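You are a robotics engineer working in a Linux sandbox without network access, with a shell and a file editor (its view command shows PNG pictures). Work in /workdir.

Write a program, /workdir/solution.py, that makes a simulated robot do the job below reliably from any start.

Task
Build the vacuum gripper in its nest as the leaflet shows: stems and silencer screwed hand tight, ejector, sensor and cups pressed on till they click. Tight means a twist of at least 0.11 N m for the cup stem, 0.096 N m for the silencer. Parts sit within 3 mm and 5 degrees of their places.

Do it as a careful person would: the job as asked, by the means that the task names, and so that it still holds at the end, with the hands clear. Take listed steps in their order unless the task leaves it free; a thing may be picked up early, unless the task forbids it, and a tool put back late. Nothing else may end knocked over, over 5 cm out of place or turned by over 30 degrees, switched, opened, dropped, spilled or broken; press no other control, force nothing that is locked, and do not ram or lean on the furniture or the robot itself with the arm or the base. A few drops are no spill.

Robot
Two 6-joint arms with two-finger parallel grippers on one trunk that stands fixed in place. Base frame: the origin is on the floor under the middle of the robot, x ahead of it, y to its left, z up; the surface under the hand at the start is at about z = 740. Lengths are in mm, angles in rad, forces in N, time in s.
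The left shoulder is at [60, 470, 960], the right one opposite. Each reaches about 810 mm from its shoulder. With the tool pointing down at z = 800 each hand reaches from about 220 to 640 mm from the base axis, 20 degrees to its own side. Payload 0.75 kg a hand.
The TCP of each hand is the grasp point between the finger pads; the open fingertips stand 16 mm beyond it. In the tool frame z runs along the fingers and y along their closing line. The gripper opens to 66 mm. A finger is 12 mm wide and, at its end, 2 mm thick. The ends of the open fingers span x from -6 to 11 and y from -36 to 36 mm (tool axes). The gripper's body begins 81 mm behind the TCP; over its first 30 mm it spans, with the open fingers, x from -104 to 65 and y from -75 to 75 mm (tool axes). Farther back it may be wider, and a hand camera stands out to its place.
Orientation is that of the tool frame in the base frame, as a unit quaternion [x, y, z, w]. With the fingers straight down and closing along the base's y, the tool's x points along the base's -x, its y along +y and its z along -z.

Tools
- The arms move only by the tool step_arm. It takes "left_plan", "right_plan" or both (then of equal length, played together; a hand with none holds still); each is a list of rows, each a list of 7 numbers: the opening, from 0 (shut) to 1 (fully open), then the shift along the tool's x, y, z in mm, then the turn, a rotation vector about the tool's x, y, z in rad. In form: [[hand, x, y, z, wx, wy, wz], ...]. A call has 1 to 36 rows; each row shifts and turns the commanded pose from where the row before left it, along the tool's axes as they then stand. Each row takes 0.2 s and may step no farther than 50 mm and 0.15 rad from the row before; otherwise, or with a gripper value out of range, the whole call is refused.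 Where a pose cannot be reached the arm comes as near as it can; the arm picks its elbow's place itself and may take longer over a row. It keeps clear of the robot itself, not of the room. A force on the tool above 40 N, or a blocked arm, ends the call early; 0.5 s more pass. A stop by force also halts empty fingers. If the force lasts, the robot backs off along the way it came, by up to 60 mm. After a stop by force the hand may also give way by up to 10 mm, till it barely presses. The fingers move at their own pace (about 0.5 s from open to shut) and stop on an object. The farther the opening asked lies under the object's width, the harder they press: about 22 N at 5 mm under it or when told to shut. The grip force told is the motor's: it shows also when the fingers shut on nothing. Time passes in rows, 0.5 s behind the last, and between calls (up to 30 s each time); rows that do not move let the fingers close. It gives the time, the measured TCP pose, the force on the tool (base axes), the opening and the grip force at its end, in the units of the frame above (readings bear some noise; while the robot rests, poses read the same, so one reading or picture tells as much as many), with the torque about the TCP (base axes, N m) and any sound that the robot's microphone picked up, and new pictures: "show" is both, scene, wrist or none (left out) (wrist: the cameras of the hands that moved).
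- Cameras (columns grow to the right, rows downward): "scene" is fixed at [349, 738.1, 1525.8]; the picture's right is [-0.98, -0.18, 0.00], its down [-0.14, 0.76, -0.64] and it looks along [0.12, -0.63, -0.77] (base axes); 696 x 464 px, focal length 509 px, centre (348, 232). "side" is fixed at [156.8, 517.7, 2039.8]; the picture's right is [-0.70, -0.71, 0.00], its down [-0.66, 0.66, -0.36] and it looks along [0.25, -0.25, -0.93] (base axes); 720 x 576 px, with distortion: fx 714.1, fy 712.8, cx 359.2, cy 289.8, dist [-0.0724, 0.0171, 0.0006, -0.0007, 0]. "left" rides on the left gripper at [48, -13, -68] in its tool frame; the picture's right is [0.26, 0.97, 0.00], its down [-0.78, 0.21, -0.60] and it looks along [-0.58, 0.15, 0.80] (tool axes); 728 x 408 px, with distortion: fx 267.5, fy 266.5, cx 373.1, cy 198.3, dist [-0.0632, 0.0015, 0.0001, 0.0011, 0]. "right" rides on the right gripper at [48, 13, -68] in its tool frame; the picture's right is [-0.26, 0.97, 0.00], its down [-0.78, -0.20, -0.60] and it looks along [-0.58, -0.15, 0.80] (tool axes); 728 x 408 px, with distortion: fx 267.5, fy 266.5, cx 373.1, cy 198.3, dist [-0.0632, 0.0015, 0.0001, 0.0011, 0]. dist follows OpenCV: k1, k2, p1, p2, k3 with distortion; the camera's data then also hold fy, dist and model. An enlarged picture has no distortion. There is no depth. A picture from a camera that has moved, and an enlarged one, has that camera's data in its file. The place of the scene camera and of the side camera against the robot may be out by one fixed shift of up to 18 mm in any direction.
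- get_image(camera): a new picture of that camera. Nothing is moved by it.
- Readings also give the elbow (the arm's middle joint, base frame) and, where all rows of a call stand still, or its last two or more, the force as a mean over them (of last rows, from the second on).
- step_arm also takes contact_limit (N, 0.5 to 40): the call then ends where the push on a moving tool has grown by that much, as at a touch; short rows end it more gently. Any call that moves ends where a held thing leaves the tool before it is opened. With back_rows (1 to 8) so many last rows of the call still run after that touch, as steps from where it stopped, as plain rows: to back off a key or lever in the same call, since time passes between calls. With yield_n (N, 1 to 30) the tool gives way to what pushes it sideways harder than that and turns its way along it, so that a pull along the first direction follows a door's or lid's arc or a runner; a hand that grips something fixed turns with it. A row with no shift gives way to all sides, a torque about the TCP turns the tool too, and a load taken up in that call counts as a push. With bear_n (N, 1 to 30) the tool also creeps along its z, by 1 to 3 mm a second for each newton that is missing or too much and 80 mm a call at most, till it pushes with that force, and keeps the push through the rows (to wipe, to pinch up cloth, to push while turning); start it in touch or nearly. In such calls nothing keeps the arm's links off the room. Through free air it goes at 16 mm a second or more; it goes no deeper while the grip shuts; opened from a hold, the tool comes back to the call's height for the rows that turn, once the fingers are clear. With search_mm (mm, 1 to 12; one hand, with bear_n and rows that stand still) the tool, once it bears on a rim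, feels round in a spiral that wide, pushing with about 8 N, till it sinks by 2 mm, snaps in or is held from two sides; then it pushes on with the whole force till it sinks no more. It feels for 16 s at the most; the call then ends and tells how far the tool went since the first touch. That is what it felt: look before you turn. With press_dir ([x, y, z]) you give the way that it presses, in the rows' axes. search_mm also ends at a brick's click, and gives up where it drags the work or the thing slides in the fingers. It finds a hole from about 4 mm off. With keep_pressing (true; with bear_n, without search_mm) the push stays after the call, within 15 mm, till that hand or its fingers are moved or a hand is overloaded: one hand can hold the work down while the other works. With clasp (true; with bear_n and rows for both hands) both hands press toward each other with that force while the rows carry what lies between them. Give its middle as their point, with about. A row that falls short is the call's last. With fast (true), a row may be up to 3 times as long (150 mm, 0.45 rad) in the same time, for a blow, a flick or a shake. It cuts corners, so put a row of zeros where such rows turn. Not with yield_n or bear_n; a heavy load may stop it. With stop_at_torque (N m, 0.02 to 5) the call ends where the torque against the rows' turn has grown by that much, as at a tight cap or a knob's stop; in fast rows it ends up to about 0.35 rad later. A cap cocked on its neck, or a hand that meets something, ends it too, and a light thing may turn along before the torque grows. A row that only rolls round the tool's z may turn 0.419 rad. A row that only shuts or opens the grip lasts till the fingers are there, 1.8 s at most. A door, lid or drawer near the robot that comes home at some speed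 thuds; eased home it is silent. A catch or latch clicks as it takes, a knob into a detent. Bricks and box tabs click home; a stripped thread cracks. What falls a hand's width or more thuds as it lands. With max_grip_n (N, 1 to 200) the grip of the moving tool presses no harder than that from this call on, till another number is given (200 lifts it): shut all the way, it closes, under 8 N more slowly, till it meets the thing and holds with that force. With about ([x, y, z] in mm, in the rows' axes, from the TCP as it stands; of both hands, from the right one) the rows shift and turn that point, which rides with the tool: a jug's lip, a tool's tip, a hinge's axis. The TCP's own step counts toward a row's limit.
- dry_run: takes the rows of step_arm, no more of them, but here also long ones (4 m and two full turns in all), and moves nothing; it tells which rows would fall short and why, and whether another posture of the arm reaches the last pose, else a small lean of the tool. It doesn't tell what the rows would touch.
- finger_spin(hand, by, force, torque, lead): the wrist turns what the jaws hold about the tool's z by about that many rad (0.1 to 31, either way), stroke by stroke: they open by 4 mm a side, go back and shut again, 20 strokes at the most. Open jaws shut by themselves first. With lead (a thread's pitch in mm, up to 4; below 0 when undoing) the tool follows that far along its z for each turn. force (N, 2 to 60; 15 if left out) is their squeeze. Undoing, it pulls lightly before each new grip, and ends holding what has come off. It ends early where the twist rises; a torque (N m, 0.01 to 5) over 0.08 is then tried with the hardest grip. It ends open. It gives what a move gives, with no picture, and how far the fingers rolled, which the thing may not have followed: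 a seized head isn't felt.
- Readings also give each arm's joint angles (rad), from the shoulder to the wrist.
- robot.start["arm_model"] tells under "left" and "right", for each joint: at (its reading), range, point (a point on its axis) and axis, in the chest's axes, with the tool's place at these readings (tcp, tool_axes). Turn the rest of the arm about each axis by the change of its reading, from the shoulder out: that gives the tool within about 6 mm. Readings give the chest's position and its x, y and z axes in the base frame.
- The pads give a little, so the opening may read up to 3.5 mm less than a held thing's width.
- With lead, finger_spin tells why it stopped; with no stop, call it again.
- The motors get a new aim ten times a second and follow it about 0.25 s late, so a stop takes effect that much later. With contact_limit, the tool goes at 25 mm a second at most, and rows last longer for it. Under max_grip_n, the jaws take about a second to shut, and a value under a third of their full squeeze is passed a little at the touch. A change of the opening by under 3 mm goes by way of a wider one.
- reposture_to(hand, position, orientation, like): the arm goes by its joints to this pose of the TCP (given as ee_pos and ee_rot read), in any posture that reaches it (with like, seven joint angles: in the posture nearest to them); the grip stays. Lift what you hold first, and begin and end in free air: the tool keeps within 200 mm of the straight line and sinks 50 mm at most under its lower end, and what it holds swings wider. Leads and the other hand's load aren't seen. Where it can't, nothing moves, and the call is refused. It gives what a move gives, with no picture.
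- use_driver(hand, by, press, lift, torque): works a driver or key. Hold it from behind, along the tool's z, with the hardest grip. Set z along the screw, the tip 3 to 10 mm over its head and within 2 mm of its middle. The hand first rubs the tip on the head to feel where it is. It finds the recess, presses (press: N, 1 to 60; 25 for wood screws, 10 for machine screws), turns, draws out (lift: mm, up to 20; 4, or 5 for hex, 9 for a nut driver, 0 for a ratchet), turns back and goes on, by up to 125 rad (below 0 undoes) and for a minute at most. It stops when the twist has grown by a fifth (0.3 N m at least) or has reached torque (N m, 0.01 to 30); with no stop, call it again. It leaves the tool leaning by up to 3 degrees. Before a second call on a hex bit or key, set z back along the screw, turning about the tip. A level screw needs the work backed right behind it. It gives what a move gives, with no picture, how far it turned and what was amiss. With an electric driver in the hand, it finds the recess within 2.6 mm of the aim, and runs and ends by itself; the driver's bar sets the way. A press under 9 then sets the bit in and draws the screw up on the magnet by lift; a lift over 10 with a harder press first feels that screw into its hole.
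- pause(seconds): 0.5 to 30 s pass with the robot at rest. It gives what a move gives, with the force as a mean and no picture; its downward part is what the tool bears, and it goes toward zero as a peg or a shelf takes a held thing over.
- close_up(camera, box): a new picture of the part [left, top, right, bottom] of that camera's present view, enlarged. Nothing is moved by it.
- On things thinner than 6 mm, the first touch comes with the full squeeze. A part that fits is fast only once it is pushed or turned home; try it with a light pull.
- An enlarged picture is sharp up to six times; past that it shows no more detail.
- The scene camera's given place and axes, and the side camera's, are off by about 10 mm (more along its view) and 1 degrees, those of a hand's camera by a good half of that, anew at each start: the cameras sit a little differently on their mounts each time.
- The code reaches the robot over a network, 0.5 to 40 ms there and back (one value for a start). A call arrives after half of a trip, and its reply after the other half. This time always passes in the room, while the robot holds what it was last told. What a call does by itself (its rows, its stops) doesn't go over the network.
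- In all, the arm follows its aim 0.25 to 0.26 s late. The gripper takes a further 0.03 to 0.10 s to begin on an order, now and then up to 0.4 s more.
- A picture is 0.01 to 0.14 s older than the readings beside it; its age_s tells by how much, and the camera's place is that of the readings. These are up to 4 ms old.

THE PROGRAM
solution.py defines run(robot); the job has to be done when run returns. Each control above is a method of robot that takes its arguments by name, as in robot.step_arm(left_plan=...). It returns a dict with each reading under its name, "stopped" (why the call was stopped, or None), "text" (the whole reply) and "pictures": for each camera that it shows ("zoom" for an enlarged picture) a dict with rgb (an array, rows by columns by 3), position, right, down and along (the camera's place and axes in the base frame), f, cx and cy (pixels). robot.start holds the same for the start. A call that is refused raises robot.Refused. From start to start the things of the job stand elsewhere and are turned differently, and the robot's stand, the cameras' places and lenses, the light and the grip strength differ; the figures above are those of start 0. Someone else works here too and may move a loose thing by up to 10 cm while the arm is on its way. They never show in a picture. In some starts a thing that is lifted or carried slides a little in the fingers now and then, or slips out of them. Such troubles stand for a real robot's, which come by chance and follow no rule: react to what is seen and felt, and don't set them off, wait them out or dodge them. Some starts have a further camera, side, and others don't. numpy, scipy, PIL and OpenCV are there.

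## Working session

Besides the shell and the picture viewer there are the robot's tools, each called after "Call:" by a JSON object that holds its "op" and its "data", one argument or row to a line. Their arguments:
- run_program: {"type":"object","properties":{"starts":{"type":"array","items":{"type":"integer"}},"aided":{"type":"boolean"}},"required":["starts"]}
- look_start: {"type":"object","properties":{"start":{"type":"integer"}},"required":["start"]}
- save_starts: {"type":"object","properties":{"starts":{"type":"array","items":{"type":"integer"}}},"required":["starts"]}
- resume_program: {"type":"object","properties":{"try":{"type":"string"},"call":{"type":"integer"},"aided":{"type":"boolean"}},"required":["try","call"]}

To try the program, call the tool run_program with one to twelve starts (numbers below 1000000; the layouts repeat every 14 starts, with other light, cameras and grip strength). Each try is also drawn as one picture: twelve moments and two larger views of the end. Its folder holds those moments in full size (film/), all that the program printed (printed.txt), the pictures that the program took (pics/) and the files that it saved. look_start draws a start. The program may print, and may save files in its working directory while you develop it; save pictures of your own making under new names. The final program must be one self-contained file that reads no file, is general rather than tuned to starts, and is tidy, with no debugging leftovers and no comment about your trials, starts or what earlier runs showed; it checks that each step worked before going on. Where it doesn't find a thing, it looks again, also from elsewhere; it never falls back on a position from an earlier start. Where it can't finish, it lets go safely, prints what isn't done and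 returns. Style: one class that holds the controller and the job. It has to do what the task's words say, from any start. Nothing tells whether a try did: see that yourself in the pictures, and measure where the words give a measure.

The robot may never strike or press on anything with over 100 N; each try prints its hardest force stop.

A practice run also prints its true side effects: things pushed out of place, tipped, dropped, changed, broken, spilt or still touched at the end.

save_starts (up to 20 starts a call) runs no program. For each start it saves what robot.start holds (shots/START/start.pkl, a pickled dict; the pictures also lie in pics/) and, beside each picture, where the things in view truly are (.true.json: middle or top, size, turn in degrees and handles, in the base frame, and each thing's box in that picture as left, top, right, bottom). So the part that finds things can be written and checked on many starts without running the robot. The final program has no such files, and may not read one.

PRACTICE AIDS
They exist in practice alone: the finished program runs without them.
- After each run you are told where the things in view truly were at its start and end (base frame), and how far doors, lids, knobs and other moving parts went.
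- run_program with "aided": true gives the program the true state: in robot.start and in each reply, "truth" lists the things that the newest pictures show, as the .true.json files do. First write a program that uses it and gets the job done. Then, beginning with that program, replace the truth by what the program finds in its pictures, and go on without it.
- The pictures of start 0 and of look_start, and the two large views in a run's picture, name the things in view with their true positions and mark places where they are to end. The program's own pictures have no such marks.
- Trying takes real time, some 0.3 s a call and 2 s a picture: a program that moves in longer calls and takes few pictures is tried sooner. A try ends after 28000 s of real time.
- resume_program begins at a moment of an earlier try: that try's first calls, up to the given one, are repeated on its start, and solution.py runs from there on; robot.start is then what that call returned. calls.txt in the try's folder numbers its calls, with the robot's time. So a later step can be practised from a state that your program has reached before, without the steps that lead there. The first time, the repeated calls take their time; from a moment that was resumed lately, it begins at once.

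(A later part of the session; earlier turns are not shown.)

```bash
cd /workdir; sed -n 1,410p dev/part2.py
```

```text
# ---------------------------------------------------------------- finding parts and planning the hand's place

COASTING = np.array([.03, 1, 1, 1, 1, 1])  # steps beyond which a joint swings on and friction does not hold it back
CLEAR_Z = 895.  # the fingertips travel at this height or above
SIGHT = np.array([-np.sin(22 * DEG), 0, np.cos(22 * DEG)])  # the camera's line just past the fingertips
AREAS = dict(red=(300, 4000), green=(20, 400), warm=(150, 1600), dark=(200, 1100), blue=(2500, 40000))
LEANS = np.arange(0, 56, 5) * DEG
ASIDE = np.array([90, -90, 70, -70, 110, -110, 140, -130]) * DEG  # leans to a part's axis that serve to turn it over
HEADINGS = np.arange(0, 360, 15) * DEG
TURNS = np.arange(-100, 101, 4) * DEG
FRAME_POSTS = [(x, y, 22) for x in (-49, -16, 16, 49) for y in (-78, 78)] + [(0, y, 29) for y in (-43, 0, 43)]
FLANGE = block(corners_of((-26, 26), (-26, 26), (-46, -24)))
TABLE = (0, 0, 9999, TABLE_Z)
GAP = 15.  # by how much the fingers open wider than a part


def lookout(arm, point, distance, turn=0., lean=0.):
    """A pose whose camera has a point in view. Where that is too far, the hand leans more and stays farther back."""
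    for _ in range(30):
        R = facing(bearing(arm, point) + turn, lean)
        T = pose(R, point - R @ (arm.drawn_mount[:3, 3] + distance * SIGHT))
        if easy(arm, T):
            return T
        lean, distance, turn = min(lean + 3 * DEG, 40 * DEG), distance + 6, turn * .96
    raise RuntimeError('the hand cannot look there')


def patches(view, eye, colour, z):
    """Patches of a colour, of a part's size and not printed on paper, as they would lie at the height z."""
    mask = cv2.morphologyEx((colour_map(view, colour) > .5).astype(np.uint8), cv2.MORPH_CLOSE, np.ones((3, 3)))
    count, labels, stats, centres = cv2.connectedComponentsWithStats(mask)
    found = []
    for k in range(1, count):
        ray, across, down = rays(view, centres[k] + [[0, 0], [1, 0], [0, 1]]) @ eye[:3, :3].T
        far = (z - eye[2, 3]) / min(ray[2], -1e-3)
        area = stats[k, 4] * far ** 2 * np.linalg.norm(np.cross(across - ray, down - ray))
        if ray[2] < -.3 and AREAS[colour][0] < area < AREAS[colour][1]:
            own = labels == k
            around = cv2.dilate(own.astype(np.uint8), np.ones((13, 13))) > mask
            fringe = colour == 'warm' and colour_map(view, 'red')[around].mean() > .12
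            if colour_map(view, 'white')[around].mean() < .25 and not fringe:
                found.append(Record(at=eye[:3, 3] + far * ray, ray=ray, area=area, colour=colour,
                                    yellow=colour_map(view, 'yellow')[own].mean() > .3))
    return found


def likeness(kind, patch):
    """How much a patch looks like a kind of part: 2 by its telling colour, 1 by that of its body, else 0."""
    return (patch.colour == kind.body) if patch.colour != kind.colour else 1 + (patch.yellow == (kind is EJECTOR))


def at_height(patch, z):
    return patch.at + patch.ray * (z - patch.at[2]) / patch.ray[2]


def posts_of(patch):
    """The part of a patch as upright cylinders, were it in a holder."""
    kind = max((STEM, EJECTOR, SENSOR, CUP), key=lambda kind: likeness(kind, patch))
    x, y, _ = at_height(patch, HOLDER_Z + kind.middle)
    return [(x, y, radius + 1, HOLDER_Z + top) for radius, top in kind.posts]


def find_frame(view, eye, blockers):
    """The frame's pose in the camera's axes, with nothing known but that it lies level at its usual height."""
    fits = []
    for patch in sorted(patches(view, eye, 'blue', FRAME_Z - 5), key=lambda patch: -patch.area)[:2]:
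        for yaw in np.arange(-60, 91, 30) * DEG:
            guess = centred(view, FRAME, inv(eye) @ pose(rot(UP * yaw), (*patch.at[:2], FRAME_Z)), 'blue', 70)
            fits.append(fit_pose(view, FRAME, guess, sigmas(20, (4, 4, 15)), blockers, 2., 'blue', 25))
    return max(fits, key=lambda fit: fit.count * fit.share ** 2, default=None)


def fit_resting(view, eye, kind, rest, blockers, reach):
    """Measure a part that rests about like that. rest is the pose found, in the base frame."""
    axes = abs(rest[:3, :3].T)
    doubt = sigmas(axes @ (8, 8, 3), np.maximum(axes @ (1, 1, 10), (1, 5 * abs(rest[2, 0]), 15)))
    fit = fit_part(view, kind, inv(eye) @ rest, doubt, blockers, reach, not upright(rest))
    fit.kind, fit.rest = kind, resting(eye @ fit.T)
    return fit


def clutter(view, eye, blockers, middle):
    """Of a grid on the table round a point: where something else than bare table shows, and where it is hidden."""
    steps = np.arange(-180, 181, 6.)
    P = np.array(corners_of(middle[0] + steps, middle[1] + steps, [TABLE_Z + 6]))
    taken = np.max([colour_map(view, name) for name in ('dark', 'blue', 'red', 'warm')], axis=0)
    taken = sample(taken, project(view, apply(inv(eye), P)))[0] > .7
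    shown = in_sight(view, apply(inv(eye), P), blockers)
    return P[shown & taken], P[~shown]


def low_posts(points):
    return [(x, y, 3, HOLDER_Z) for x, y, _ in points]


def ways_round(arm, rest, hold):
    """The tool's poses for a hold on a resting part: one for each of TURNS if the part stands on end."""
    T, base = rest @ hold, rest[:3, 3]
    return [yawed(T, base, bearing(arm, base) + turn) for turn in TURNS] if abs(rest[2, 2]) > .95 else [T]


def room(arm, opening, poses, posts, brush=False):
    """For each pose, how far the open hand keeps from other things and from the leaflet's side of the table;
    negative where the arm does not get there easily. With brush, the fingertips may touch low things."""
    hand, posts = hand_points(arm, opening), np.reshape(posts, (-1, 4))
    low, back = posts[:, 3] <= HOLDER_Z, max(arm.frame[0, 3] + 70, apply(poses[0], PAD)[0] + 50)
    out = np.full(len(poses), -1.)
    for k, T in enumerate(poses):
        if T[2, 2] < -.4 and easy(arm, T) and easy(arm, raised(T, 5)):
            P = apply(T, hand)
            out[k] = min(clearance(P, posts[~low]) + 3 * brush, max(1 + 3 * clearance(P, posts[low]), 4.1 * brush),
                         clearance(P[hand[:, 2] < -30], np.vstack([TABLE, posts[low]])),
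                         (back + .5 * (P[:, 2] - TABLE_Z) - P[:, 0]).min())
    return out


def grasp(arm, kind, rest, hold, posts, brush=False):
    """The best pose of the tool for a hold on a resting part, or None."""
    poses = ways_round(arm, rest, hold)
    free = minimum_filter1d(room(arm, span(kind, hold) + GAP, poses, posts, brush), 3, mode='nearest')
    worth = np.where(free > 4, np.minimum(free, 12) - 2 * abs(TURNS[:len(poses)]), -99)
    return poses[worth.argmax()] if free.max() > 4 else None


def stances(arm, kind, base, posts):
    """The ways to fit a part at base, best first: a lean, the yaws that the hand can swing between,
    and the yaw from which its camera sees the hole. A well bent elbow moves more exactly."""
    ways, mouth = [], base + UP * (kind.mouth - kind.seat)
    for lean in LEANS[LEANS >= kind.lean]:
        poses = ways_round(arm, pose(t=base), side_hold(kind, lean))
        free = np.flatnonzero(room(arm, 2 * kind.radius + GAP, poses, posts) > 3)
        for run in np.split(free, np.flatnonzero(np.diff(free) > 1) + 1):
            if len(run) > 4:
                yaws = bearing(arm, base) + TURNS[run]
                sight = np.array([clearance(spaced(apply(poses[k], arm.mount[:3, 3]), mouth, 3), posts) for k in run])
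                stretch = np.array([max(0, 1 - solve(arm, poses[k])[2]) for k in run])
                edge = np.minimum(run - run[0], run[-1] - run) < 2
                best = np.argmax(sight - 4 * abs(yaws - yaws.mean()) - 20 * edge - 25 * stretch)
                worth = np.ptp(yaws) - 1.5 * stretch[best] if kind.tight else min(np.ptp(yaws), 1) - 4 * stretch[best]
                ways.append(Record(lean=lean, low=yaws[0], high=yaws[-1], yaw=yaws[best], worth=worth - 2.5 * lean))
    return sorted(ways, key=lambda way: -way.worth)


def standing(arm, base, yaw):
    """The tool's pose at that yaw with the held part upright at base."""
    return yawed(pose(t=base) @ inv(arm.held.T), base, yaw)


def line(arm, start, goal, mm):
    """Joint readings along a straight way of the tool."""
    turn, shift = rotvec(goal[:3, :3] @ start[:3, :3].T), goal[:3, 3] - start[:3, 3]
    n = int(max(np.linalg.norm(shift) / mm, np.linalg.norm(turn) / .08)) + 1
    return [solve(arm, pose(rot(turn * s) @ start[:3, :3], start[:3, 3] + shift * s)) for s in np.arange(1, n + 1) / n]


def route(arm, goal):
    """Joint readings along a way that goes up, over and down."""
    def lifted(T):
        return raised(T, max(0, CLEAR_Z - apply(T, PAD)[2]))

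    start = tool(arm, arm.aim)
    up, over = lifted(start), lifted(goal)
    a, b = solve(arm, up), solve(arm, over)
    n = int(max(np.linalg.norm(up[:3, 3] - over[:3, 3]) / 42, np.linalg.norm(untwist(inv(up) @ over)[3:]) / .125,
                abs(a - b).max() / .2)) + 1
    across = [solve(arm, lifted(tool(arm, q))) for q in np.linspace(a, b, n + 1)[1:]]
    return line(arm, start, up, 30) + across + line(arm, over, goal, 25)


def pushing(arm, q, point, force):
    """The joints' torques that push a point of the tool down."""
    return -force * jacobian(arm, q + arm.offsets, point)[2] / 1000


# ---------------------------------------------------------------- the controller and the job

class Assembler:
    PARKS = dict(left=(330, 380, 960), right=(330, -260, 960))
    SEARCH = corners_of((300, 430, 560), range(-330, 631, 160), [HOLDER_Z])
    BETWEEN = np.array([380., 0., TABLE_Z])  # a part of the table that both hands reach
    TRIES = 6

    def __init__(self, robot):
        self.robot = robot
        self.left, self.right = arm_of('left', robot.start), arm_of('right', robot.start)
        self.heard = ''
        self.slots = []
        self.stock = {}  # where a part of each kind was last seen in its holder
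        self.clue = None  # where the part now wanted was last seen or felt

    # ------------------------------------------------------------ moving

    def call(self, control, **arguments):
        try:
            reply = getattr(self.robot, control)(**arguments)
        except self.robot.Refused as refusal:
            raise RuntimeError(f'{control} was refused: {refusal}') from None
        if 'left_ee_pos' in reply:
            take_readings(self.left, reply)
            take_readings(self.right, reply)
        self.heard += str(reply.get('heard', ''))
        return reply

    def jump(self, arm, q):
        """Go by the joints through free air, which also makes the arm's command known exactly."""
        T = read(arm, q - slack(arm, q)[0])
        reply = self.call('reposture_to', hand=arm.name, position=T[:3, 3].tolist(),
                          orientation=Rotation.from_matrix(T[:3, :3]).as_quat().tolist(), like=np.insert(q, 2, 0).tolist())
        arm.command, arm.aim, arm.sense, arm.astray = T, arm.q, np.zeros(6), False
        self.check(arm, reply)

    def check(self, arm, reply):
        trouble = reply['stopped']
        if arm.held and (arm.width < arm.held.kind.radius or 'left the tool' in str(trouble)):
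            trouble = f'the {arm.held.kind.name} has left the fingers'
            arm.held, self.clue = None, apply(tool(arm), PAD)
        if trouble:
            sag = np.maximum(np.subtract(*slack(arm, arm.q)), 0)
            arm.command, arm.aim, arm.sense, arm.astray = read(arm, arm.q - sag), arm.q, np.zeros(6), True
            raise RuntimeError(f'the {arm.name} arm stopped: {trouble}')

    def play(self, arm, steps, free=True, fast=False):
        """Go through steps of (joint readings, opening or None, joint torques to add). Each command leads its joint
        by what weight and friction hold it back. A move that is free of contact also teaches how much that is."""
        rows, stride = [], 2.5 if fast else 1
        for q, opening, torque in steps:
            arm.opening = arm.opening if opening is None else opening
            arm.sense = np.clip(arm.sense + (q - arm.aim) / .0015, -1, 1) * (abs(q - arm.aim) < COASTING)
            arm.aim = q
            middle, half = slack(arm, q)
            goal = read(arm, q - middle + arm.sense * half + torque / STIFFNESS)
            way = untwist(inv(arm.command) @ goal)
            for left in range(int(max(np.linalg.norm(way[:3]) / 49.5, np.linalg.norm(way[3:]) / .149) / stride) + 1, 0, -1):
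                row = untwist(inv(arm.command) @ goal) / left
                row = np.r_[row[:3].round(1), row[3:].round(4)]
                rows.append([float(arm.opening / 66), *row.tolist()])
                arm.command = arm.command @ twist(row)
        for k in range(0, len(rows), 36):
            self.check(arm, self.call('step_arm', fast=fast, **{arm.name + '_plan': rows[k:k + 36]}))
        if free:
            arm.trim = arm.trim + .2 * np.clip(arm.q - arm.aim, -.008, .008) * (abs(arm.sense) == 1)

    def travel(self, arm, goal, opening=None):
        if apply(tool(arm), PAD)[2] > CLEAR_Z - 75:
            self.jump(arm, arm.q)
        self.play(arm, [(q, opening, 0) for q in route(arm, goal)])

    def move(self, arm, goal, opening=None, mm=12.):
        self.play(arm, [(q, opening, 0) for q in line(arm, tool(arm, arm.aim), goal, mm)])

    def creep(self, arm, goal, rows=1, opening=None, torque=0):
        """Go a little way from where the arm is to these joint readings; joints with no way to go are left slack."""
        arm.aim, arm.sense = arm.q, arm.sense.clip(-.6, .6) * (0, 1, 0, 0, 0, 0)
        self.play(arm, [(q, opening, torque) for q in np.linspace(arm.q, goal, rows + 1)[1:]], free=False)

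    def grip(self, arm, openings):
        self.play(arm, [(arm.aim, opening, 0) for opening in openings], free=False)

    def guide(self, arm, point, goal, within):
        """Bring a point of the tool down to a goal nearby: the wrist sets it on its way, then the shoulder lowers it."""
        lag = np.zeros(6)
        for _ in range(14):
            way = inch(arm, point, goal) - arm.q
            mm = way * np.linalg.norm(jacobian(arm, arm.q + arm.offsets, point)[:3], axis=0)
            if flat(mm[3:]) > within:
                way[1] *= max(0, 1 - 2.5 / (abs(mm[1]) + 1e-6))
                way[3:] *= abs(mm[3:]) > within / 2
            elif abs(mm[1]) > within + .5:
                way[3:] = 0
            else:
                break
            q = arm.q + way
            self.creep(arm, q, int(abs(way[1]) / .004) + 1, torque=lag * STIFFNESS * (way != 0))
            lag = np.clip(lag + .5 * (q - arm.q) * (way != 0), -.006, .006)

    def press(self, arm, point, most, travel):
        """Push a point of the tool down, the harder the less it goes, till it has gone that far or something clicks.
        Tells whether it clicked."""
        start, force = apply(tool(arm), point), 0
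        for _ in range(16):
            now = apply(tool(arm), point)
            if 'snap' in self.heard or start[2] - now[2] > travel or force > most:
                break
            q = inch(arm, point, now - 1.8 * UP)
            self.creep(arm, q, 2, torque=pushing(arm, q, point, force))
            force += most / 4.5 * np.clip(1 - (now - apply(tool(arm), point))[2] / 2.5, 0, 1)
        return 'snap' in self.heard

    def rise(self, arm, mm):
        start = tool(arm)
        arm.aim, arm.sense = arm.q, np.zeros(6)
        way = line(arm, start, raised(start, mm / 3), 4) + line(arm, raised(start, mm / 3), raised(start, mm), 14)
        self.play(arm, [(q, None, 0) for q in way])

    def park(self, arm):
        point = np.array(self.PARKS[arm.name], float)
        goal = pose(facing(bearing(arm, point), 0), point)
        if arm.astray:
            self.jump(arm, solve(arm, goal))
        elif np.linalg.norm(tool(arm)[:3, 3] - point) > 30:
            self.travel(arm, goal, None if arm.held else 66)

    def other(self, arm):
        return self.right if arm is self.left else self.left

    def visit(self, arm, goal):
        """Take a picture from a pose, with the other arm out of the way."""
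        self.park(self.other(arm))
        self.travel(arm, goal, None if arm.held else 66)
        return self.look(arm)

    # ------------------------------------------------------------ seeing

    def look(self, arm):
        return view_of(self.call('get_image', camera=arm.name)['pictures'][arm.name])

    def zoom(self, arm, points):
        """An enlarged picture that holds these points (camera axes)."""
        u = project(arm.lens, points)
        box = np.clip(np.r_[u.min(0) - 3, u.max(0) + 3], 0, np.tile(arm.lens.size, 2))
        if (box[2:] - box[:2]).min() < 10:
            raise RuntimeError('the place is out of the picture')
        return view_of(self.call('close_up', camera=arm.name, box=[int(x) for x in box])['pictures']['zoom'])

    def zoom_on(self, arm, kind, T, margin, below=0):
        r = kind.radius + margin
        return self.zoom(arm, apply(T, corners_of((-r, r), (-r, r), (-5 - below, kind.height + 3))))

    def fitted(self, but):
        """The filled slots, other than those on the axis of one."""
        return [slot for slot in self.slots if slot.filled and (but is None or flat(slot.at - but.at) > 1)]

    def hulls(self, frame, but=None):
        """The parts on the frame, as solids."""
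        return [planes for slot in self.fitted(but) for planes in placed(slot.kind.hull, frame @ pose(t=slot.at))]

    def posts(self, arm, but=None):
        """The parts on the frame, as upright cylinders."""
        return [(*apply(arm.frame, slot.at)[:2], radius, FRAME_Z + slot.at[2] + top)
                for slot in self.fitted(but) for radius, top in slot.kind.posts]

    def see_fingers(self, arm, view):
        fit = fit_pose(view, fingers(arm.width), inv(arm.mount), sigmas(6, .7), (), .7, 'dark', 14)
        if fit.share < .75:
            return None
        close = self.zoom(arm, apply(fit.T, [(x, y, z) for x, z in ((9, 17), (-11, -7)) for y in (-41, 41)]))
        fine = fit_pose(close, fingers(arm.width), fit.T, sigmas(6, .7), (), .5, 'dark', 1)
        return fine if fine.share > .75 else fit

    def see_frame(self, arm, view, reach=6., doubt=sigmas(4, 1.5)):
        guess = inv(camera(arm)) @ arm.frame
        blockers = own_blockers(arm) + self.hulls(guess)
        if arm.held:
            blockers += placed(arm.held.kind.hull, inv(arm.mount) @ arm.held.T)
        return fit_pose(view, FRAME, guess, doubt, blockers, 2., 'blue', reach)

    def see_held(self, arm, view, reach):
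        """Measure anew how the part sits in the fingers."""
        kind = arm.held.kind
        for doubt in (sigmas(2, (4, 4, 15)), sigmas(5, (10, 10, 15))):
            guesses = [arm.held.T] if doubt[0] < 3 else [swung(arm.held.T, kind.pad, (0, a * DEG, 0)) for a in range(-40, 41, 8)]
            fit = max((fit_part(view, kind, inv(arm.mount) @ T, doubt, own_blockers(arm), reach) for T in guesses),
                      key=lambda fit: fit.merit)
            if fit.score > .55:
                arm.held.T = arm.mount @ fit.T
                return
        raise RuntimeError(f'the {kind.name} is not seen in the fingers')

    def see_seat(self, arm, slot, close, frame, doubt, blockers):
        """The frame's pose (camera axes) made exact round a slot, from an enlarged picture."""
        shapes = FRAME + [moved(shape, other.at) for other in self.slots for shape in other.kind.shapes
                          if other.filled and flat(other.at - slot.at) < 1 and other.at[2] < slot.at[2]]
        blockers = blockers + own_blockers(arm) + self.hulls(frame, slot)
        fit = fit_pose(close, [moved(shape, -slot.at) for shape in shapes], frame @ pose(t=slot.at), sigmas(doubt, .4), blockers)
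        if fit.score < .3:
            raise RuntimeError('the frame is not seen')
        return fit.T @ pose(t=-slot.at)

    def frame_in_view(self, arm):
        """The frame's pose in the camera's axes; as calibrated, where too little of it shows."""
        view = self.look(arm)
        for reach, doubt in ((6, sigmas(4, 1.5)), (15, sigmas(10, 4))):
            fit = self.see_frame(arm, view, reach, doubt)
            if fit.share > .6 and fit.count > 30:
                return fit.T
        return inv(camera(arm)) @ arm.frame

    def see_mouth(self, arm, slot, frame=None):
        """Measure the held part and its place in one picture. Gives the frame's pose as the arm reckons it here."""
        frame, doubt = (self.frame_in_view(arm), 2) if frame is None else (inv(camera(arm)) @ frame, .6)
        part = inv(arm.mount) @ arm.held.T
        close = self.zoom_on(arm, slot.kind, part, 12, max(apply(inv(frame), part[:3, 3])[2], 0))
        self.see_held(arm, close, 8)
        return camera(arm) @ self.see_seat(arm, slot, close, frame, doubt, placed(slot.kind.shapes, inv(arm.mount) @ arm.held.T))

    def see_slot(self, arm, slot):
        """Measure whether a slot is filled, how far its part stands above the seat, and where the seat is."""
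        kind, frame = slot.kind, self.frame_in_view(arm)
        close = self.zoom_on(arm, kind, frame @ pose(t=slot.at + 4 * UP), 12, slot.at[2] + 4)
        frame = self.see_seat(arm, slot, close, frame, 2, placed(kind.hull, frame @ pose(t=slot.at)))
        blockers, doubt = own_blockers(arm) + self.hulls(frame, slot), sigmas((.5, .5, 2), (2, 2, 15))
        fit = max((fit_pose(close, kind.shapes, frame @ pose(rot(UP * spin), slot.at + UP * z), doubt, blockers)
                   for z in np.arange(0, kind.mouth - kind.seat + kind.spigot, 2.5) for spin in kind.spins),
                  key=lambda fit: fit.merit)
        slot.filled, slot.seat = fit.score > .5, apply(camera(arm) @ frame, slot.at)
        slot.height = (inv(frame) @ fit.T)[2, 3] - slot.at[2]

    def calibrate(self, arm, near):
        """Look at the fingers and at the frame from several sides, and fit the arm's errors to that."""
```

```bash
cd /workdir; sed -n 411,814p dev/part2.py
```

```text
        hand, sights, views = None, [], []
        for dx, dy in ((0, 0), (-100, 0), (0, -150), (0, 150), (-100, -150), (-100, 150)):
            view = self.visit(arm, lookout(arm, np.array([near[0] + dx, near[1] + dy, FRAME_Z]), 300))
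            hand = hand or self.see_fingers(arm, view)
            arm.mount = inv(hand.T) if hand else arm.mount
            fit = find_frame(view, camera(arm), own_blockers(arm))
            if fit and fit.share > .7 and fit.count > 150:
                break
        else:
            raise RuntimeError('the frame is not found')
        arm.frame = camera(arm) @ fit.T
        for distance, turn, lean in ((200, 45, 10), (220, -45, 25), (230, 0, 35), (260, 20, 0), (260, -20, 15), (0, 0, 0)):
            if fit.share > .7:
                sights.append((arm.q, fit))
                views.append((view, fit.T, own_blockers(arm)))
                adjust(arm, hand, sights)
            if hand and len(sights) >= 4 or not distance:
                break
            view = self.visit(arm, lookout(arm, arm.frame[:3, 3], distance, turn * DEG, lean * DEG))
            hand = hand or self.see_fingers(arm, view)
            fit = self.see_frame(arm, view, 12, sigmas(10, 3))
        if not hand or len(sights) < 3:
            raise RuntimeError(f'the {arm.name} arm cannot be calibrated')
        return views

    def survey(self):
        """Calibrate both arms, tell the frame's ends apart by their holes, and list the slots in the leaflet's order."""
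        self.park(self.right)
        self.park(self.left)
        views = self.calibrate(self.left, (540, 150))
        senses = [pose(), pose(rot(UP * np.pi))]
        counts = [sum(fit_pose(view, FRAME, T @ sense, sigmas(1, .3), blockers, 1., 'blue', 0).count for view, T, blockers in views)
                  for sense in senses]
        self.left.frame = self.left.frame @ senses[np.argmax(counts)]
        self.calibrate(self.right, self.left.frame[:2, 3])
        if self.right.frame[:3, 0] @ self.left.frame[:3, 0] < 0:
            self.right.frame = self.right.frame @ senses[1]
        corners = sorted(CORNERS, key=lambda xy: -flat(apply(self.left.frame, (*xy, 0)) - self.left.points[1]))
        places = [(SILENCER, (0, 0)), (EJECTOR, (0, 43)), (SENSOR, (0, -43))]
        places += [(kind, xy) for kind in (STEM, CUP) for xy in corners]
        self.slots = [Record(kind=kind, at=np.array([*xy, kind.seat], float), filled=False, done=False, seat=None, ways=None,
                             height=None, fast=False, turned=0, twists=[])
                      for kind, xy in places]

    # ------------------------------------------------------------ fetching

    def loose(self, view, eye, frame):
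        """The patches in a picture that may be loose parts within reach."""
        fixed = self.hulls(frame) + placed([FLANGE], frame)
        return [patch for colour in ('red', 'green', 'warm', 'dark') for patch in patches(view, eye, colour, HOLDER_Z + 15)
                if patch.at[0] > 200 and min(flat(patch.at - arm.points[1]) for arm in (self.left, self.right)) < 720
                and not any(crossed(planes, eye[:3, 3], patch.at[None], 6, 2)[0] for planes in fixed)]

    def places(self, kind):
        """Where to look for a part: where it or its like last was, where the scene camera shows its colour, all over."""
        known = [point for point in (self.clue, self.stock.get(kind.name)) if point is not None]
        yield from known
        self.park(self.right)
        self.park(self.left)
        view = view_of(self.call('get_image', camera='scene')['pictures']['scene'])
        shown = [patch for patch in self.loose(view, view.place, self.left.frame) if likeness(kind, patch)]
        shown.sort(key=lambda patch: (-likeness(kind, patch), abs(flat(patch.at - self.left.frame[:3, 3]) - 230)))
        yield from (patch.at for patch in shown)
        yield from sorted(np.array(self.SEARCH), key=lambda point: flat(point - (known + [self.BETWEEN])[0]))

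    def find(self, arm, kind, point, skipped):
        """Look round a point for a loose part of that kind. Gives how it rests and what is around it, or None."""
        view = self.visit(arm, lookout(arm, np.array([*point[:2], HOLDER_Z]), 290))
        eye = camera(arm)
        loose = self.loose(view, eye, arm.frame)
        likely = [patch for patch in loose if likeness(kind, patch) and all(flat(patch.at - spot) > 25 for spot in skipped)]
        for patch in sorted(likely, key=lambda patch: (-likeness(kind, patch), flat(patch.at - point)))[:6]:
            rest = self.identify(arm, kind, patch)
            if rest is not None:
                posts = [post for other in loose for post in posts_of(other)
                         if other.colour != 'dark' and flat(other.at - patch.at) > 25]
                posts += [(*apply(arm.frame, (x, y, 0))[:2], r, FRAME_Z) for x, y, r in FRAME_POSTS]
                blockers = own_blockers(arm) + placed(kind.hull + kind.whole, inv(eye) @ rest)
                posts += low_posts(clutter(view, eye, blockers, patch.at)[0])
                return Record(kind=kind, rest=rest, at=patch.at, posts=posts + self.posts(arm))
        return None

    def identify(self, arm, kind, patch):
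        """How the part of a patch rests (upright, upside down or lying), if it is of that kind."""
        eye, blockers = camera(arm), own_blockers(arm)
        close = self.zoom(arm, apply(inv(eye), patch.at + corners_of((-38, 38), (-38, 38), (-15, 5))))

        def tried(kind, rest):
            middle = apply(rest, UP * (kind.middle if patch.colour == kind.colour else kind.height / 2))
            return fit_resting(close, eye, kind, shifted(rest, at_height(patch, middle[2]) - middle), blockers, 10)

        def best():
            fits.sort(key=lambda fit: -fit.merit)
            return fits[0]

        fits = [tried(other, pose(t=UP * (HOLDER_Z + 1))) for other in ((STEM, SILENCER) if kind.tight else [kind])]
        fits += [tried(kind, pose(t=UP * (TABLE_Z + kind.spigot))),
                 tried(kind, pose(rot([np.pi, 0, 0]), UP * (TABLE_Z + kind.height)))]
        if best().score < .62:
            fits += [tried(kind, lying(kind, UP * TABLE_Z, heading)) for heading in HEADINGS]
            if not upright(best().rest):
                fits += [tried(kind, raised(fit.rest, dz)) for fit in fits[:2] for dz in (0, 9, 18, 36, 54)]
        return best().rest if best().kind is kind and best().score > .46 else None

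    def take(self, arm, part, goal):
        """Pick a part up, with the tool about at goal."""
        kind, width = part.kind, span(part.kind, inv(part.rest) @ goal)
        self.travel(arm, raised(goal, 45), 56)
        close = self.zoom_on(arm, kind, inv(camera(arm)) @ part.rest, 14, kind.spigot)
        fit = fit_resting(close, camera(arm), kind, part.rest, own_blockers(arm), 12)
        if fit.score < .42:
            raise RuntimeError(f'the {kind.name} is no longer there')
        seen, goal = camera(arm) @ fit.T, fit.rest @ inv(part.rest) @ goal
        self.move(arm, raised(goal, 32), width + GAP)
        self.guide(arm, PAD, apply(raised(goal, 32), PAD), 2.5)
        self.move(arm, raised(goal, 4), mm=8)
        self.guide(arm, PAD, apply(goal, PAD), 1)
        held = Record(kind=kind, T=inv(tool(arm)) @ seen, rest=fit.rest, goal=goal, seated=False, patience=1)
        self.grip(arm, [0, 0, 0])
        if not .65 * width < arm.width < width + 2:
            raise RuntimeError(f'the fingers missed the {kind.name}')
        arm.held, self.heard = held, ''
        self.rise(arm, 55)
        self.see_held(arm, self.zoom_on(arm, kind, inv(arm.mount) @ held.T, 10), 6)

    def let_go(self, arm):
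        self.creep(arm, arm.q, 2)
        arm.held = None
        self.grip(arm, np.linspace(arm.width, min(arm.width + GAP + 3, 66), 4)[[1, 2, 3, 3]])
        self.rise(arm, 42)

    def set_down(self, arm):
        """Put the held part where it is to rest."""
        held, kind = arm.held, arm.held.kind
        depth = kind.spigot * upright(held.rest)

        def over(gap):
            T = standing(arm, held.rest[:3, 3], yaw_of(held.goal)) if upright(held.rest) else held.goal
            return raised(T, depth + gap)

        self.travel(arm, over(15))
        if held.patience > -2:
            self.see_held(arm, self.zoom_on(arm, kind, inv(arm.mount) @ held.T, 10), 8)
        self.move(arm, over(10))
        self.guide(arm, held.T[:3, 3], apply(over(3), held.T[:3, 3]), 1)
        self.press(arm, held.T[:3, 3], 1.5, depth + 7)
        self.let_go(arm)
        self.clue = held.rest[:3, 3]

    def put_aside(self, arm, part, leans):
        """Put a part on a bare spot: a cup upright where the left hand can take it at the first of these leans, else
        lying so that the left hand can raise it. Tells whether that could be done."""
        kind = part.kind
        holds = [side_hold(kind, lean) for lean in (*LEANS, *ASIDE)] + end_holds(kind)
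        picks = [(hold, grasp(arm, kind, part.rest, hold, part.posts, brush)) for brush in (False, True) for hold in holds]
        picks = [(hold, goal) for hold, goal in picks if goal is not None]
        if not picks or kind is not CUP and LEANS[-1] not in leans:
            return False
        view = self.visit(arm, lookout(arm, self.BETWEEN + (40, 0, 0), 380))
        taken, hidden = clutter(view, camera(arm), own_blockers(arm), self.BETWEEN)
        spots = self.BETWEEN + corners_of(range(-80, 61, 20), range(-100, 121, 20), [0])
        bare = flat(np.vstack([taken, hidden])[:, None] - spots).min(0, initial=60)
        spots = [spots[k] for k in np.argsort(flat(spots - self.BETWEEN) - 5 * bare) if bare[k] > 38][:15]
        posts = [post for post in part.posts if post[3] > HOLDER_Z] + low_posts(taken)
        headings = sorted(HEADINGS, key=lambda heading: np.cos(heading - bearing(self.left, self.BETWEEN)))
        stood = [pose(t=spot) for spot in spots if kind is CUP]
        laid = [lying(kind, spot, heading) for spot in spots for heading in headings]
        for rests, then in ((stood, leans[0]), (laid, LEANS[-1])):
            for hold, pick in picks:
                for rest in rests:
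                    goal = grasp(arm, kind, rest, hold, posts)
                    if goal is not None and grasp(self.left, kind, rest, side_hold(kind, then), posts) is not None:
                        self.take(arm, part, pick)
                        arm.held.rest, arm.held.goal, arm.held.patience = rest, goal, 0
                        self.set_down(arm)
                        return True
        return False

    def fetch(self, slot):
        """Get a part for a slot into the left hand."""
        kind, left = slot.kind, self.left
        leans = [way.lean for way in slot.ways[:1 if kind is CUP else None]]
        seen, skipped = [], dict(left=[], right=[])
        for place in self.places(kind):
            looks = [(left if place[1] > -20 else self.right, place)] * all(flat(place - point) > 50 for point in seen)
            while looks and len(seen) < 40:
                arm, point = looks.pop()
                seen.append(point)
                part = self.find(arm, kind, point, skipped[arm.name])
                if part is None:
                    continue
                self.clue = part.at
                if upright(part.rest) and part.rest[2, 3] > HOLDER_Z - 5:
                    self.stock[kind.name] = part.at
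                rest = part.rest if arm is left else shifted(left.frame @ inv(arm.frame) @ part.rest, (10, -15, 0))
                goals = (grasp(left, kind, rest, side_hold(kind, lean), part.posts) for lean in leans)
                goal = next((goal for goal in goals if goal is not None), None)
                if goal is not None and arm is left:
                    return self.take(left, part, goal)
                if goal is not None and not skipped['left'] or self.put_aside(arm, part, leans):
                    looks.append((left, self.clue))
                else:
                    skipped[arm.name].append(part.at)
                    if flat(part.at - self.other(arm).points[1]) < 720:
                        looks.append((self.other(arm), part.at))
        raise RuntimeError(f'no {kind.name} is found within reach')

    # ------------------------------------------------------------ fitting

    def engage(self, arm, slot, way):
        """Put the held part's spigot into its hole, or the held cup over its barb."""
        kind = slot.kind
        mouth = np.array([*slot.at[:2], kind.mouth])

        def tip():
            return apply(arm.held.T, -UP * kind.spigot)

        def hover(frame, gap):
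            return standing(arm, apply(frame, mouth) + UP * (kind.spigot + gap), way.yaw)

        self.park(self.right)
        self.travel(arm, hover(arm.frame, 18))
        frame = self.see_mouth(arm, slot)
        for offset in ((0, 0), (0, 0), (.8, 0), (-.8, 0), (0, .8), (0, -.8)):
            aside = rot(UP * way.yaw) @ (*offset, 0)
            self.move(arm, hover(frame, 7), mm=4)
            self.guide(arm, tip(), apply(frame, mouth) + aside + 4 * UP, 1)
            frame = self.see_mouth(arm, slot, frame)
            self.guide(arm, tip(), apply(frame, mouth) + aside + .3 * UP, .4)
            arm.held.seated = self.press(arm, tip(), 3, 3)
            if not arm.held.seated:
                frame = self.see_mouth(arm, slot, frame)
                miss = apply(inv(frame) @ tool(arm), tip()) - mouth
                arm.held.seated = miss[2] < -1.8 and flat(miss) < 2
            if arm.held.seated:
                slot.seat = apply(frame, slot.at)
                return
            self.rise(arm, 9)
            frame = self.see_mouth(arm, slot)
        raise RuntimeError(f'the {kind.name} does not go in')

    def screw(self, arm, slot, way, most):
        """Turn the part clockwise in strokes, by about that much at most, till the twist is well above what is asked.
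        Tells whether it is."""
        kind, fast = slot.kind, bool(way.lean < 8 * DEG)

        def swing(start, end, opening, force):
            yaws = np.linspace(start, end, int(abs(end - start) / (.28 if fast else .14)) + 2)[1:]
            base = slot.seat + UP * np.clip(4 - slot.turned / TURN, 1, 4)
            qs = [solve(arm, standing(arm, base, yaw) if arm.held else gripping(kind, base, yaw, way.lean)) for yaw in yaws]
            return [(q, opening, pushing(arm, q, kind.pad, force)) for q in qs]

        start, limit = way.yaw if arm.held else way.high, slot.turned + most
        while True:
            steps = [(arm.aim, 0, 0)] * 3
            pieces = int((start - way.low) / (45 * DEG)) + 1 if slot.turned + start - way.low > 3.3 * TURN else 1
            yaws = np.linspace(start, way.low, pieces + 1)
            for a, b in zip(yaws, yaws[1:]):
                self.play(arm, steps + swing(a, b, 0, 1), False, fast)
                steps, slot.turned = [], slot.turned + a - b
                if arm.width < kind.radius:
                    raise RuntimeError(f'the {kind.name} is not in the fingers')
                slot.twists.append(max(arm.twist - kind.tight - .025, 0) * (slot.turned > 3.3 * TURN))
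                if sum(slot.twists[-6:]) > .09:
                    return True
            if slot.turned > limit:
                return False
            arm.held, start = None, way.high
            self.play(arm, [(arm.aim, 2 * kind.radius + GAP, 0)] * 2 + swing(way.low, way.high, None, 0), True, fast)

    def push_on(self, arm, top, way, most, travel):
        """Press on a place with the ends of the fingers. Tells whether something clicked."""
        ends, R, self.heard = np.array([3., 0., 16.]), facing(way.yaw, way.lean), ''
        self.travel(arm, pose(R, top + UP * 15 - R @ ends), 8)
        self.guide(arm, ends, top + UP, .6)
        clicked = self.press(arm, ends, most, travel)
        self.creep(arm, arm.q, 2)
        self.rise(arm, 30)
        return clicked

    def insert(self, arm, slot):
        """Fetch a part and put it in. From an awkward stance a thread is only started."""
        kind = slot.kind
        if not arm.held:
            self.fetch(slot)
        lean = np.arctan2(-arm.held.T[0, 2], -arm.held.T[2, 2])
        way = min(slot.ways, key=lambda way: abs(way.lean - lean))
        slot.fast, slot.turned, slot.twists = False, 0, []
        self.engage(arm, slot, way)
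        if kind.tight:
            slot.fast = self.screw(arm, slot, way, 6 * TURN if way.worth > slot.ways[0].worth - .5 else 0)
        else:
            slot.fast = self.press(arm, arm.held.T[:3, 3], kind.force, kind.mouth - kind.seat + kind.spigot + 2)
        self.let_go(arm)

    def drive_home(self, arm, slot):
        """Screw or press home a part that stands in its place."""
        kind, way = slot.kind, slot.ways[0]
        if kind.tight:
            goal = gripping(kind, slot.seat + 3 * UP, way.high, way.lean)
            self.move(arm, raised(goal, 32), 2 * kind.radius + GAP)
            self.guide(arm, PAD, apply(raised(goal, 32), PAD), 2.5)
            self.move(arm, goal, mm=8)
            slot.fast = self.screw(arm, slot, way, 6 * TURN)
            self.let_go(arm)
        else:
            top = slot.seat + UP * (kind.height + slot.height - 4 * (kind is CUP))
            clicked = self.push_on(arm, top, way, kind.force + 6, slot.height + 6)
            slot.fast = slot.fast or clicked or slot.height < 1

    def inspect(self, arm, slot):
        way = slot.ways[0]
        self.park(self.right)
        self.travel(arm, raised(gripping(slot.kind, apply(arm.frame, slot.at), way.yaw, way.lean), 45), 56)
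        self.see_slot(arm, slot)

    def level(self):
        """See that the frame lies where it did, and flat in its nest; press it down where it does not."""
        arm = self.left
        for _ in range(3):
            view = self.visit(arm, lookout(arm, arm.frame[:3, 3], 260))
            fit = self.see_frame(arm, view, 12, sigmas(10, 4))
            fit = fit if fit.share > .6 else find_frame(view, camera(arm), own_blockers(arm))
            if not fit or fit.share < .5:
                raise RuntimeError('the frame is not found')
            seen = camera(arm) @ fit.T
            turn = (yaw_of(seen) - yaw_of(arm.frame) + np.pi / 2) % np.pi - np.pi / 2
            if flat(seen[:3, 3] - arm.frame[:3, 3]) > 8 or abs(turn) > 4 * DEG:
                frame = pose(rot(UP * turn) @ arm.frame[:3, :3], (*seen[:2, 3], arm.frame[2, 3]))
                self.right.frame, arm.frame = frame @ inv(arm.frame) @ self.right.frame, frame
            if tilt_of(seen) < 2.5 * DEG or arm.held:
                return
            top = max(apply(seen, [(0, -78, 0), (0, 78, 0)]), key=lambda point: point[2])
            for way in stances(arm, SENSOR, top - 9 * UP, self.posts(arm))[:1]:
                self.push_on(arm, top, way, 15, 15)
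        raise RuntimeError('the frame does not lie flat')

    def fit(self, slot):
        """One go at a slot, from whatever state it is in."""
        arm, kind, again = self.left, slot.kind, slot.ways is not None
        if again:
            self.level()
        slot.ways = stances(arm, kind, apply(arm.frame, slot.at), self.posts(arm, slot))
        if not slot.ways:
            raise RuntimeError(f'the place of the {kind.name} is out of reach')
        if again and not arm.held:
            self.inspect(arm, slot)
        if not slot.filled:
            self.insert(arm, slot)
            self.inspect(arm, slot)
        for _ in range(2):
            if slot.filled and not (slot.fast and slot.height < 2):
                self.drive_home(arm, slot)
                self.inspect(arm, slot)
        if not (slot.filled and slot.fast and slot.height < 2):
            raise RuntimeError(f'the {kind.name} is not home')
        slot.done, self.clue = True, None

    # ------------------------------------------------------------ the job

    def recover(self):
        """Get both hands into free air. A part in its hole stays there; one that gives trouble is put down."""
        for arm in (self.left, self.right):
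            if arm.held and arm.held.seated:
                arm.held = None
            if apply(tool(arm), PAD)[2] < CLEAR_Z - 40:
                self.creep(arm, arm.q, 3, None if arm.held else min(max(arm.width + 14, 30), 66))
                self.rise(arm, CLEAR_Z - apply(tool(arm), PAD)[2])
            if arm.astray:
                self.jump(arm, arm.q)
            if arm.held:
                arm.held.patience -= 1
                if arm.held.patience < 0:
                    self.set_down(arm)

    def persist(self, work, *arguments):
        """Try a piece of work some times over. Tells whether it was done."""
        for attempt in range(self.TRIES):
            try:
                if attempt:
                    self.recover()
                work(*arguments)
                return True
            except RuntimeError as trouble:
                print('Trouble:', trouble)
        return False

    def finish(self):
        self.recover()
        for arm in (self.left, self.right):
            if arm.held:
                self.set_down(arm)
            self.park(arm)

    def run(self):
        built = (self.slots or self.persist(self.survey)) and all(slot.done or self.persist(self.fit, slot) for slot in self.slots)
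        built = built and self.persist(self.level)
        self.persist(self.finish)
        missing = [slot.kind.name for slot in self.slots if not slot.done] if self.slots else ['all parts']
        print('The vacuum gripper is built.' if built else 'Not done: ' + (', '.join(missing) or 'levelling the frame'))


def run(robot):
    Assembler(robot).run()
```

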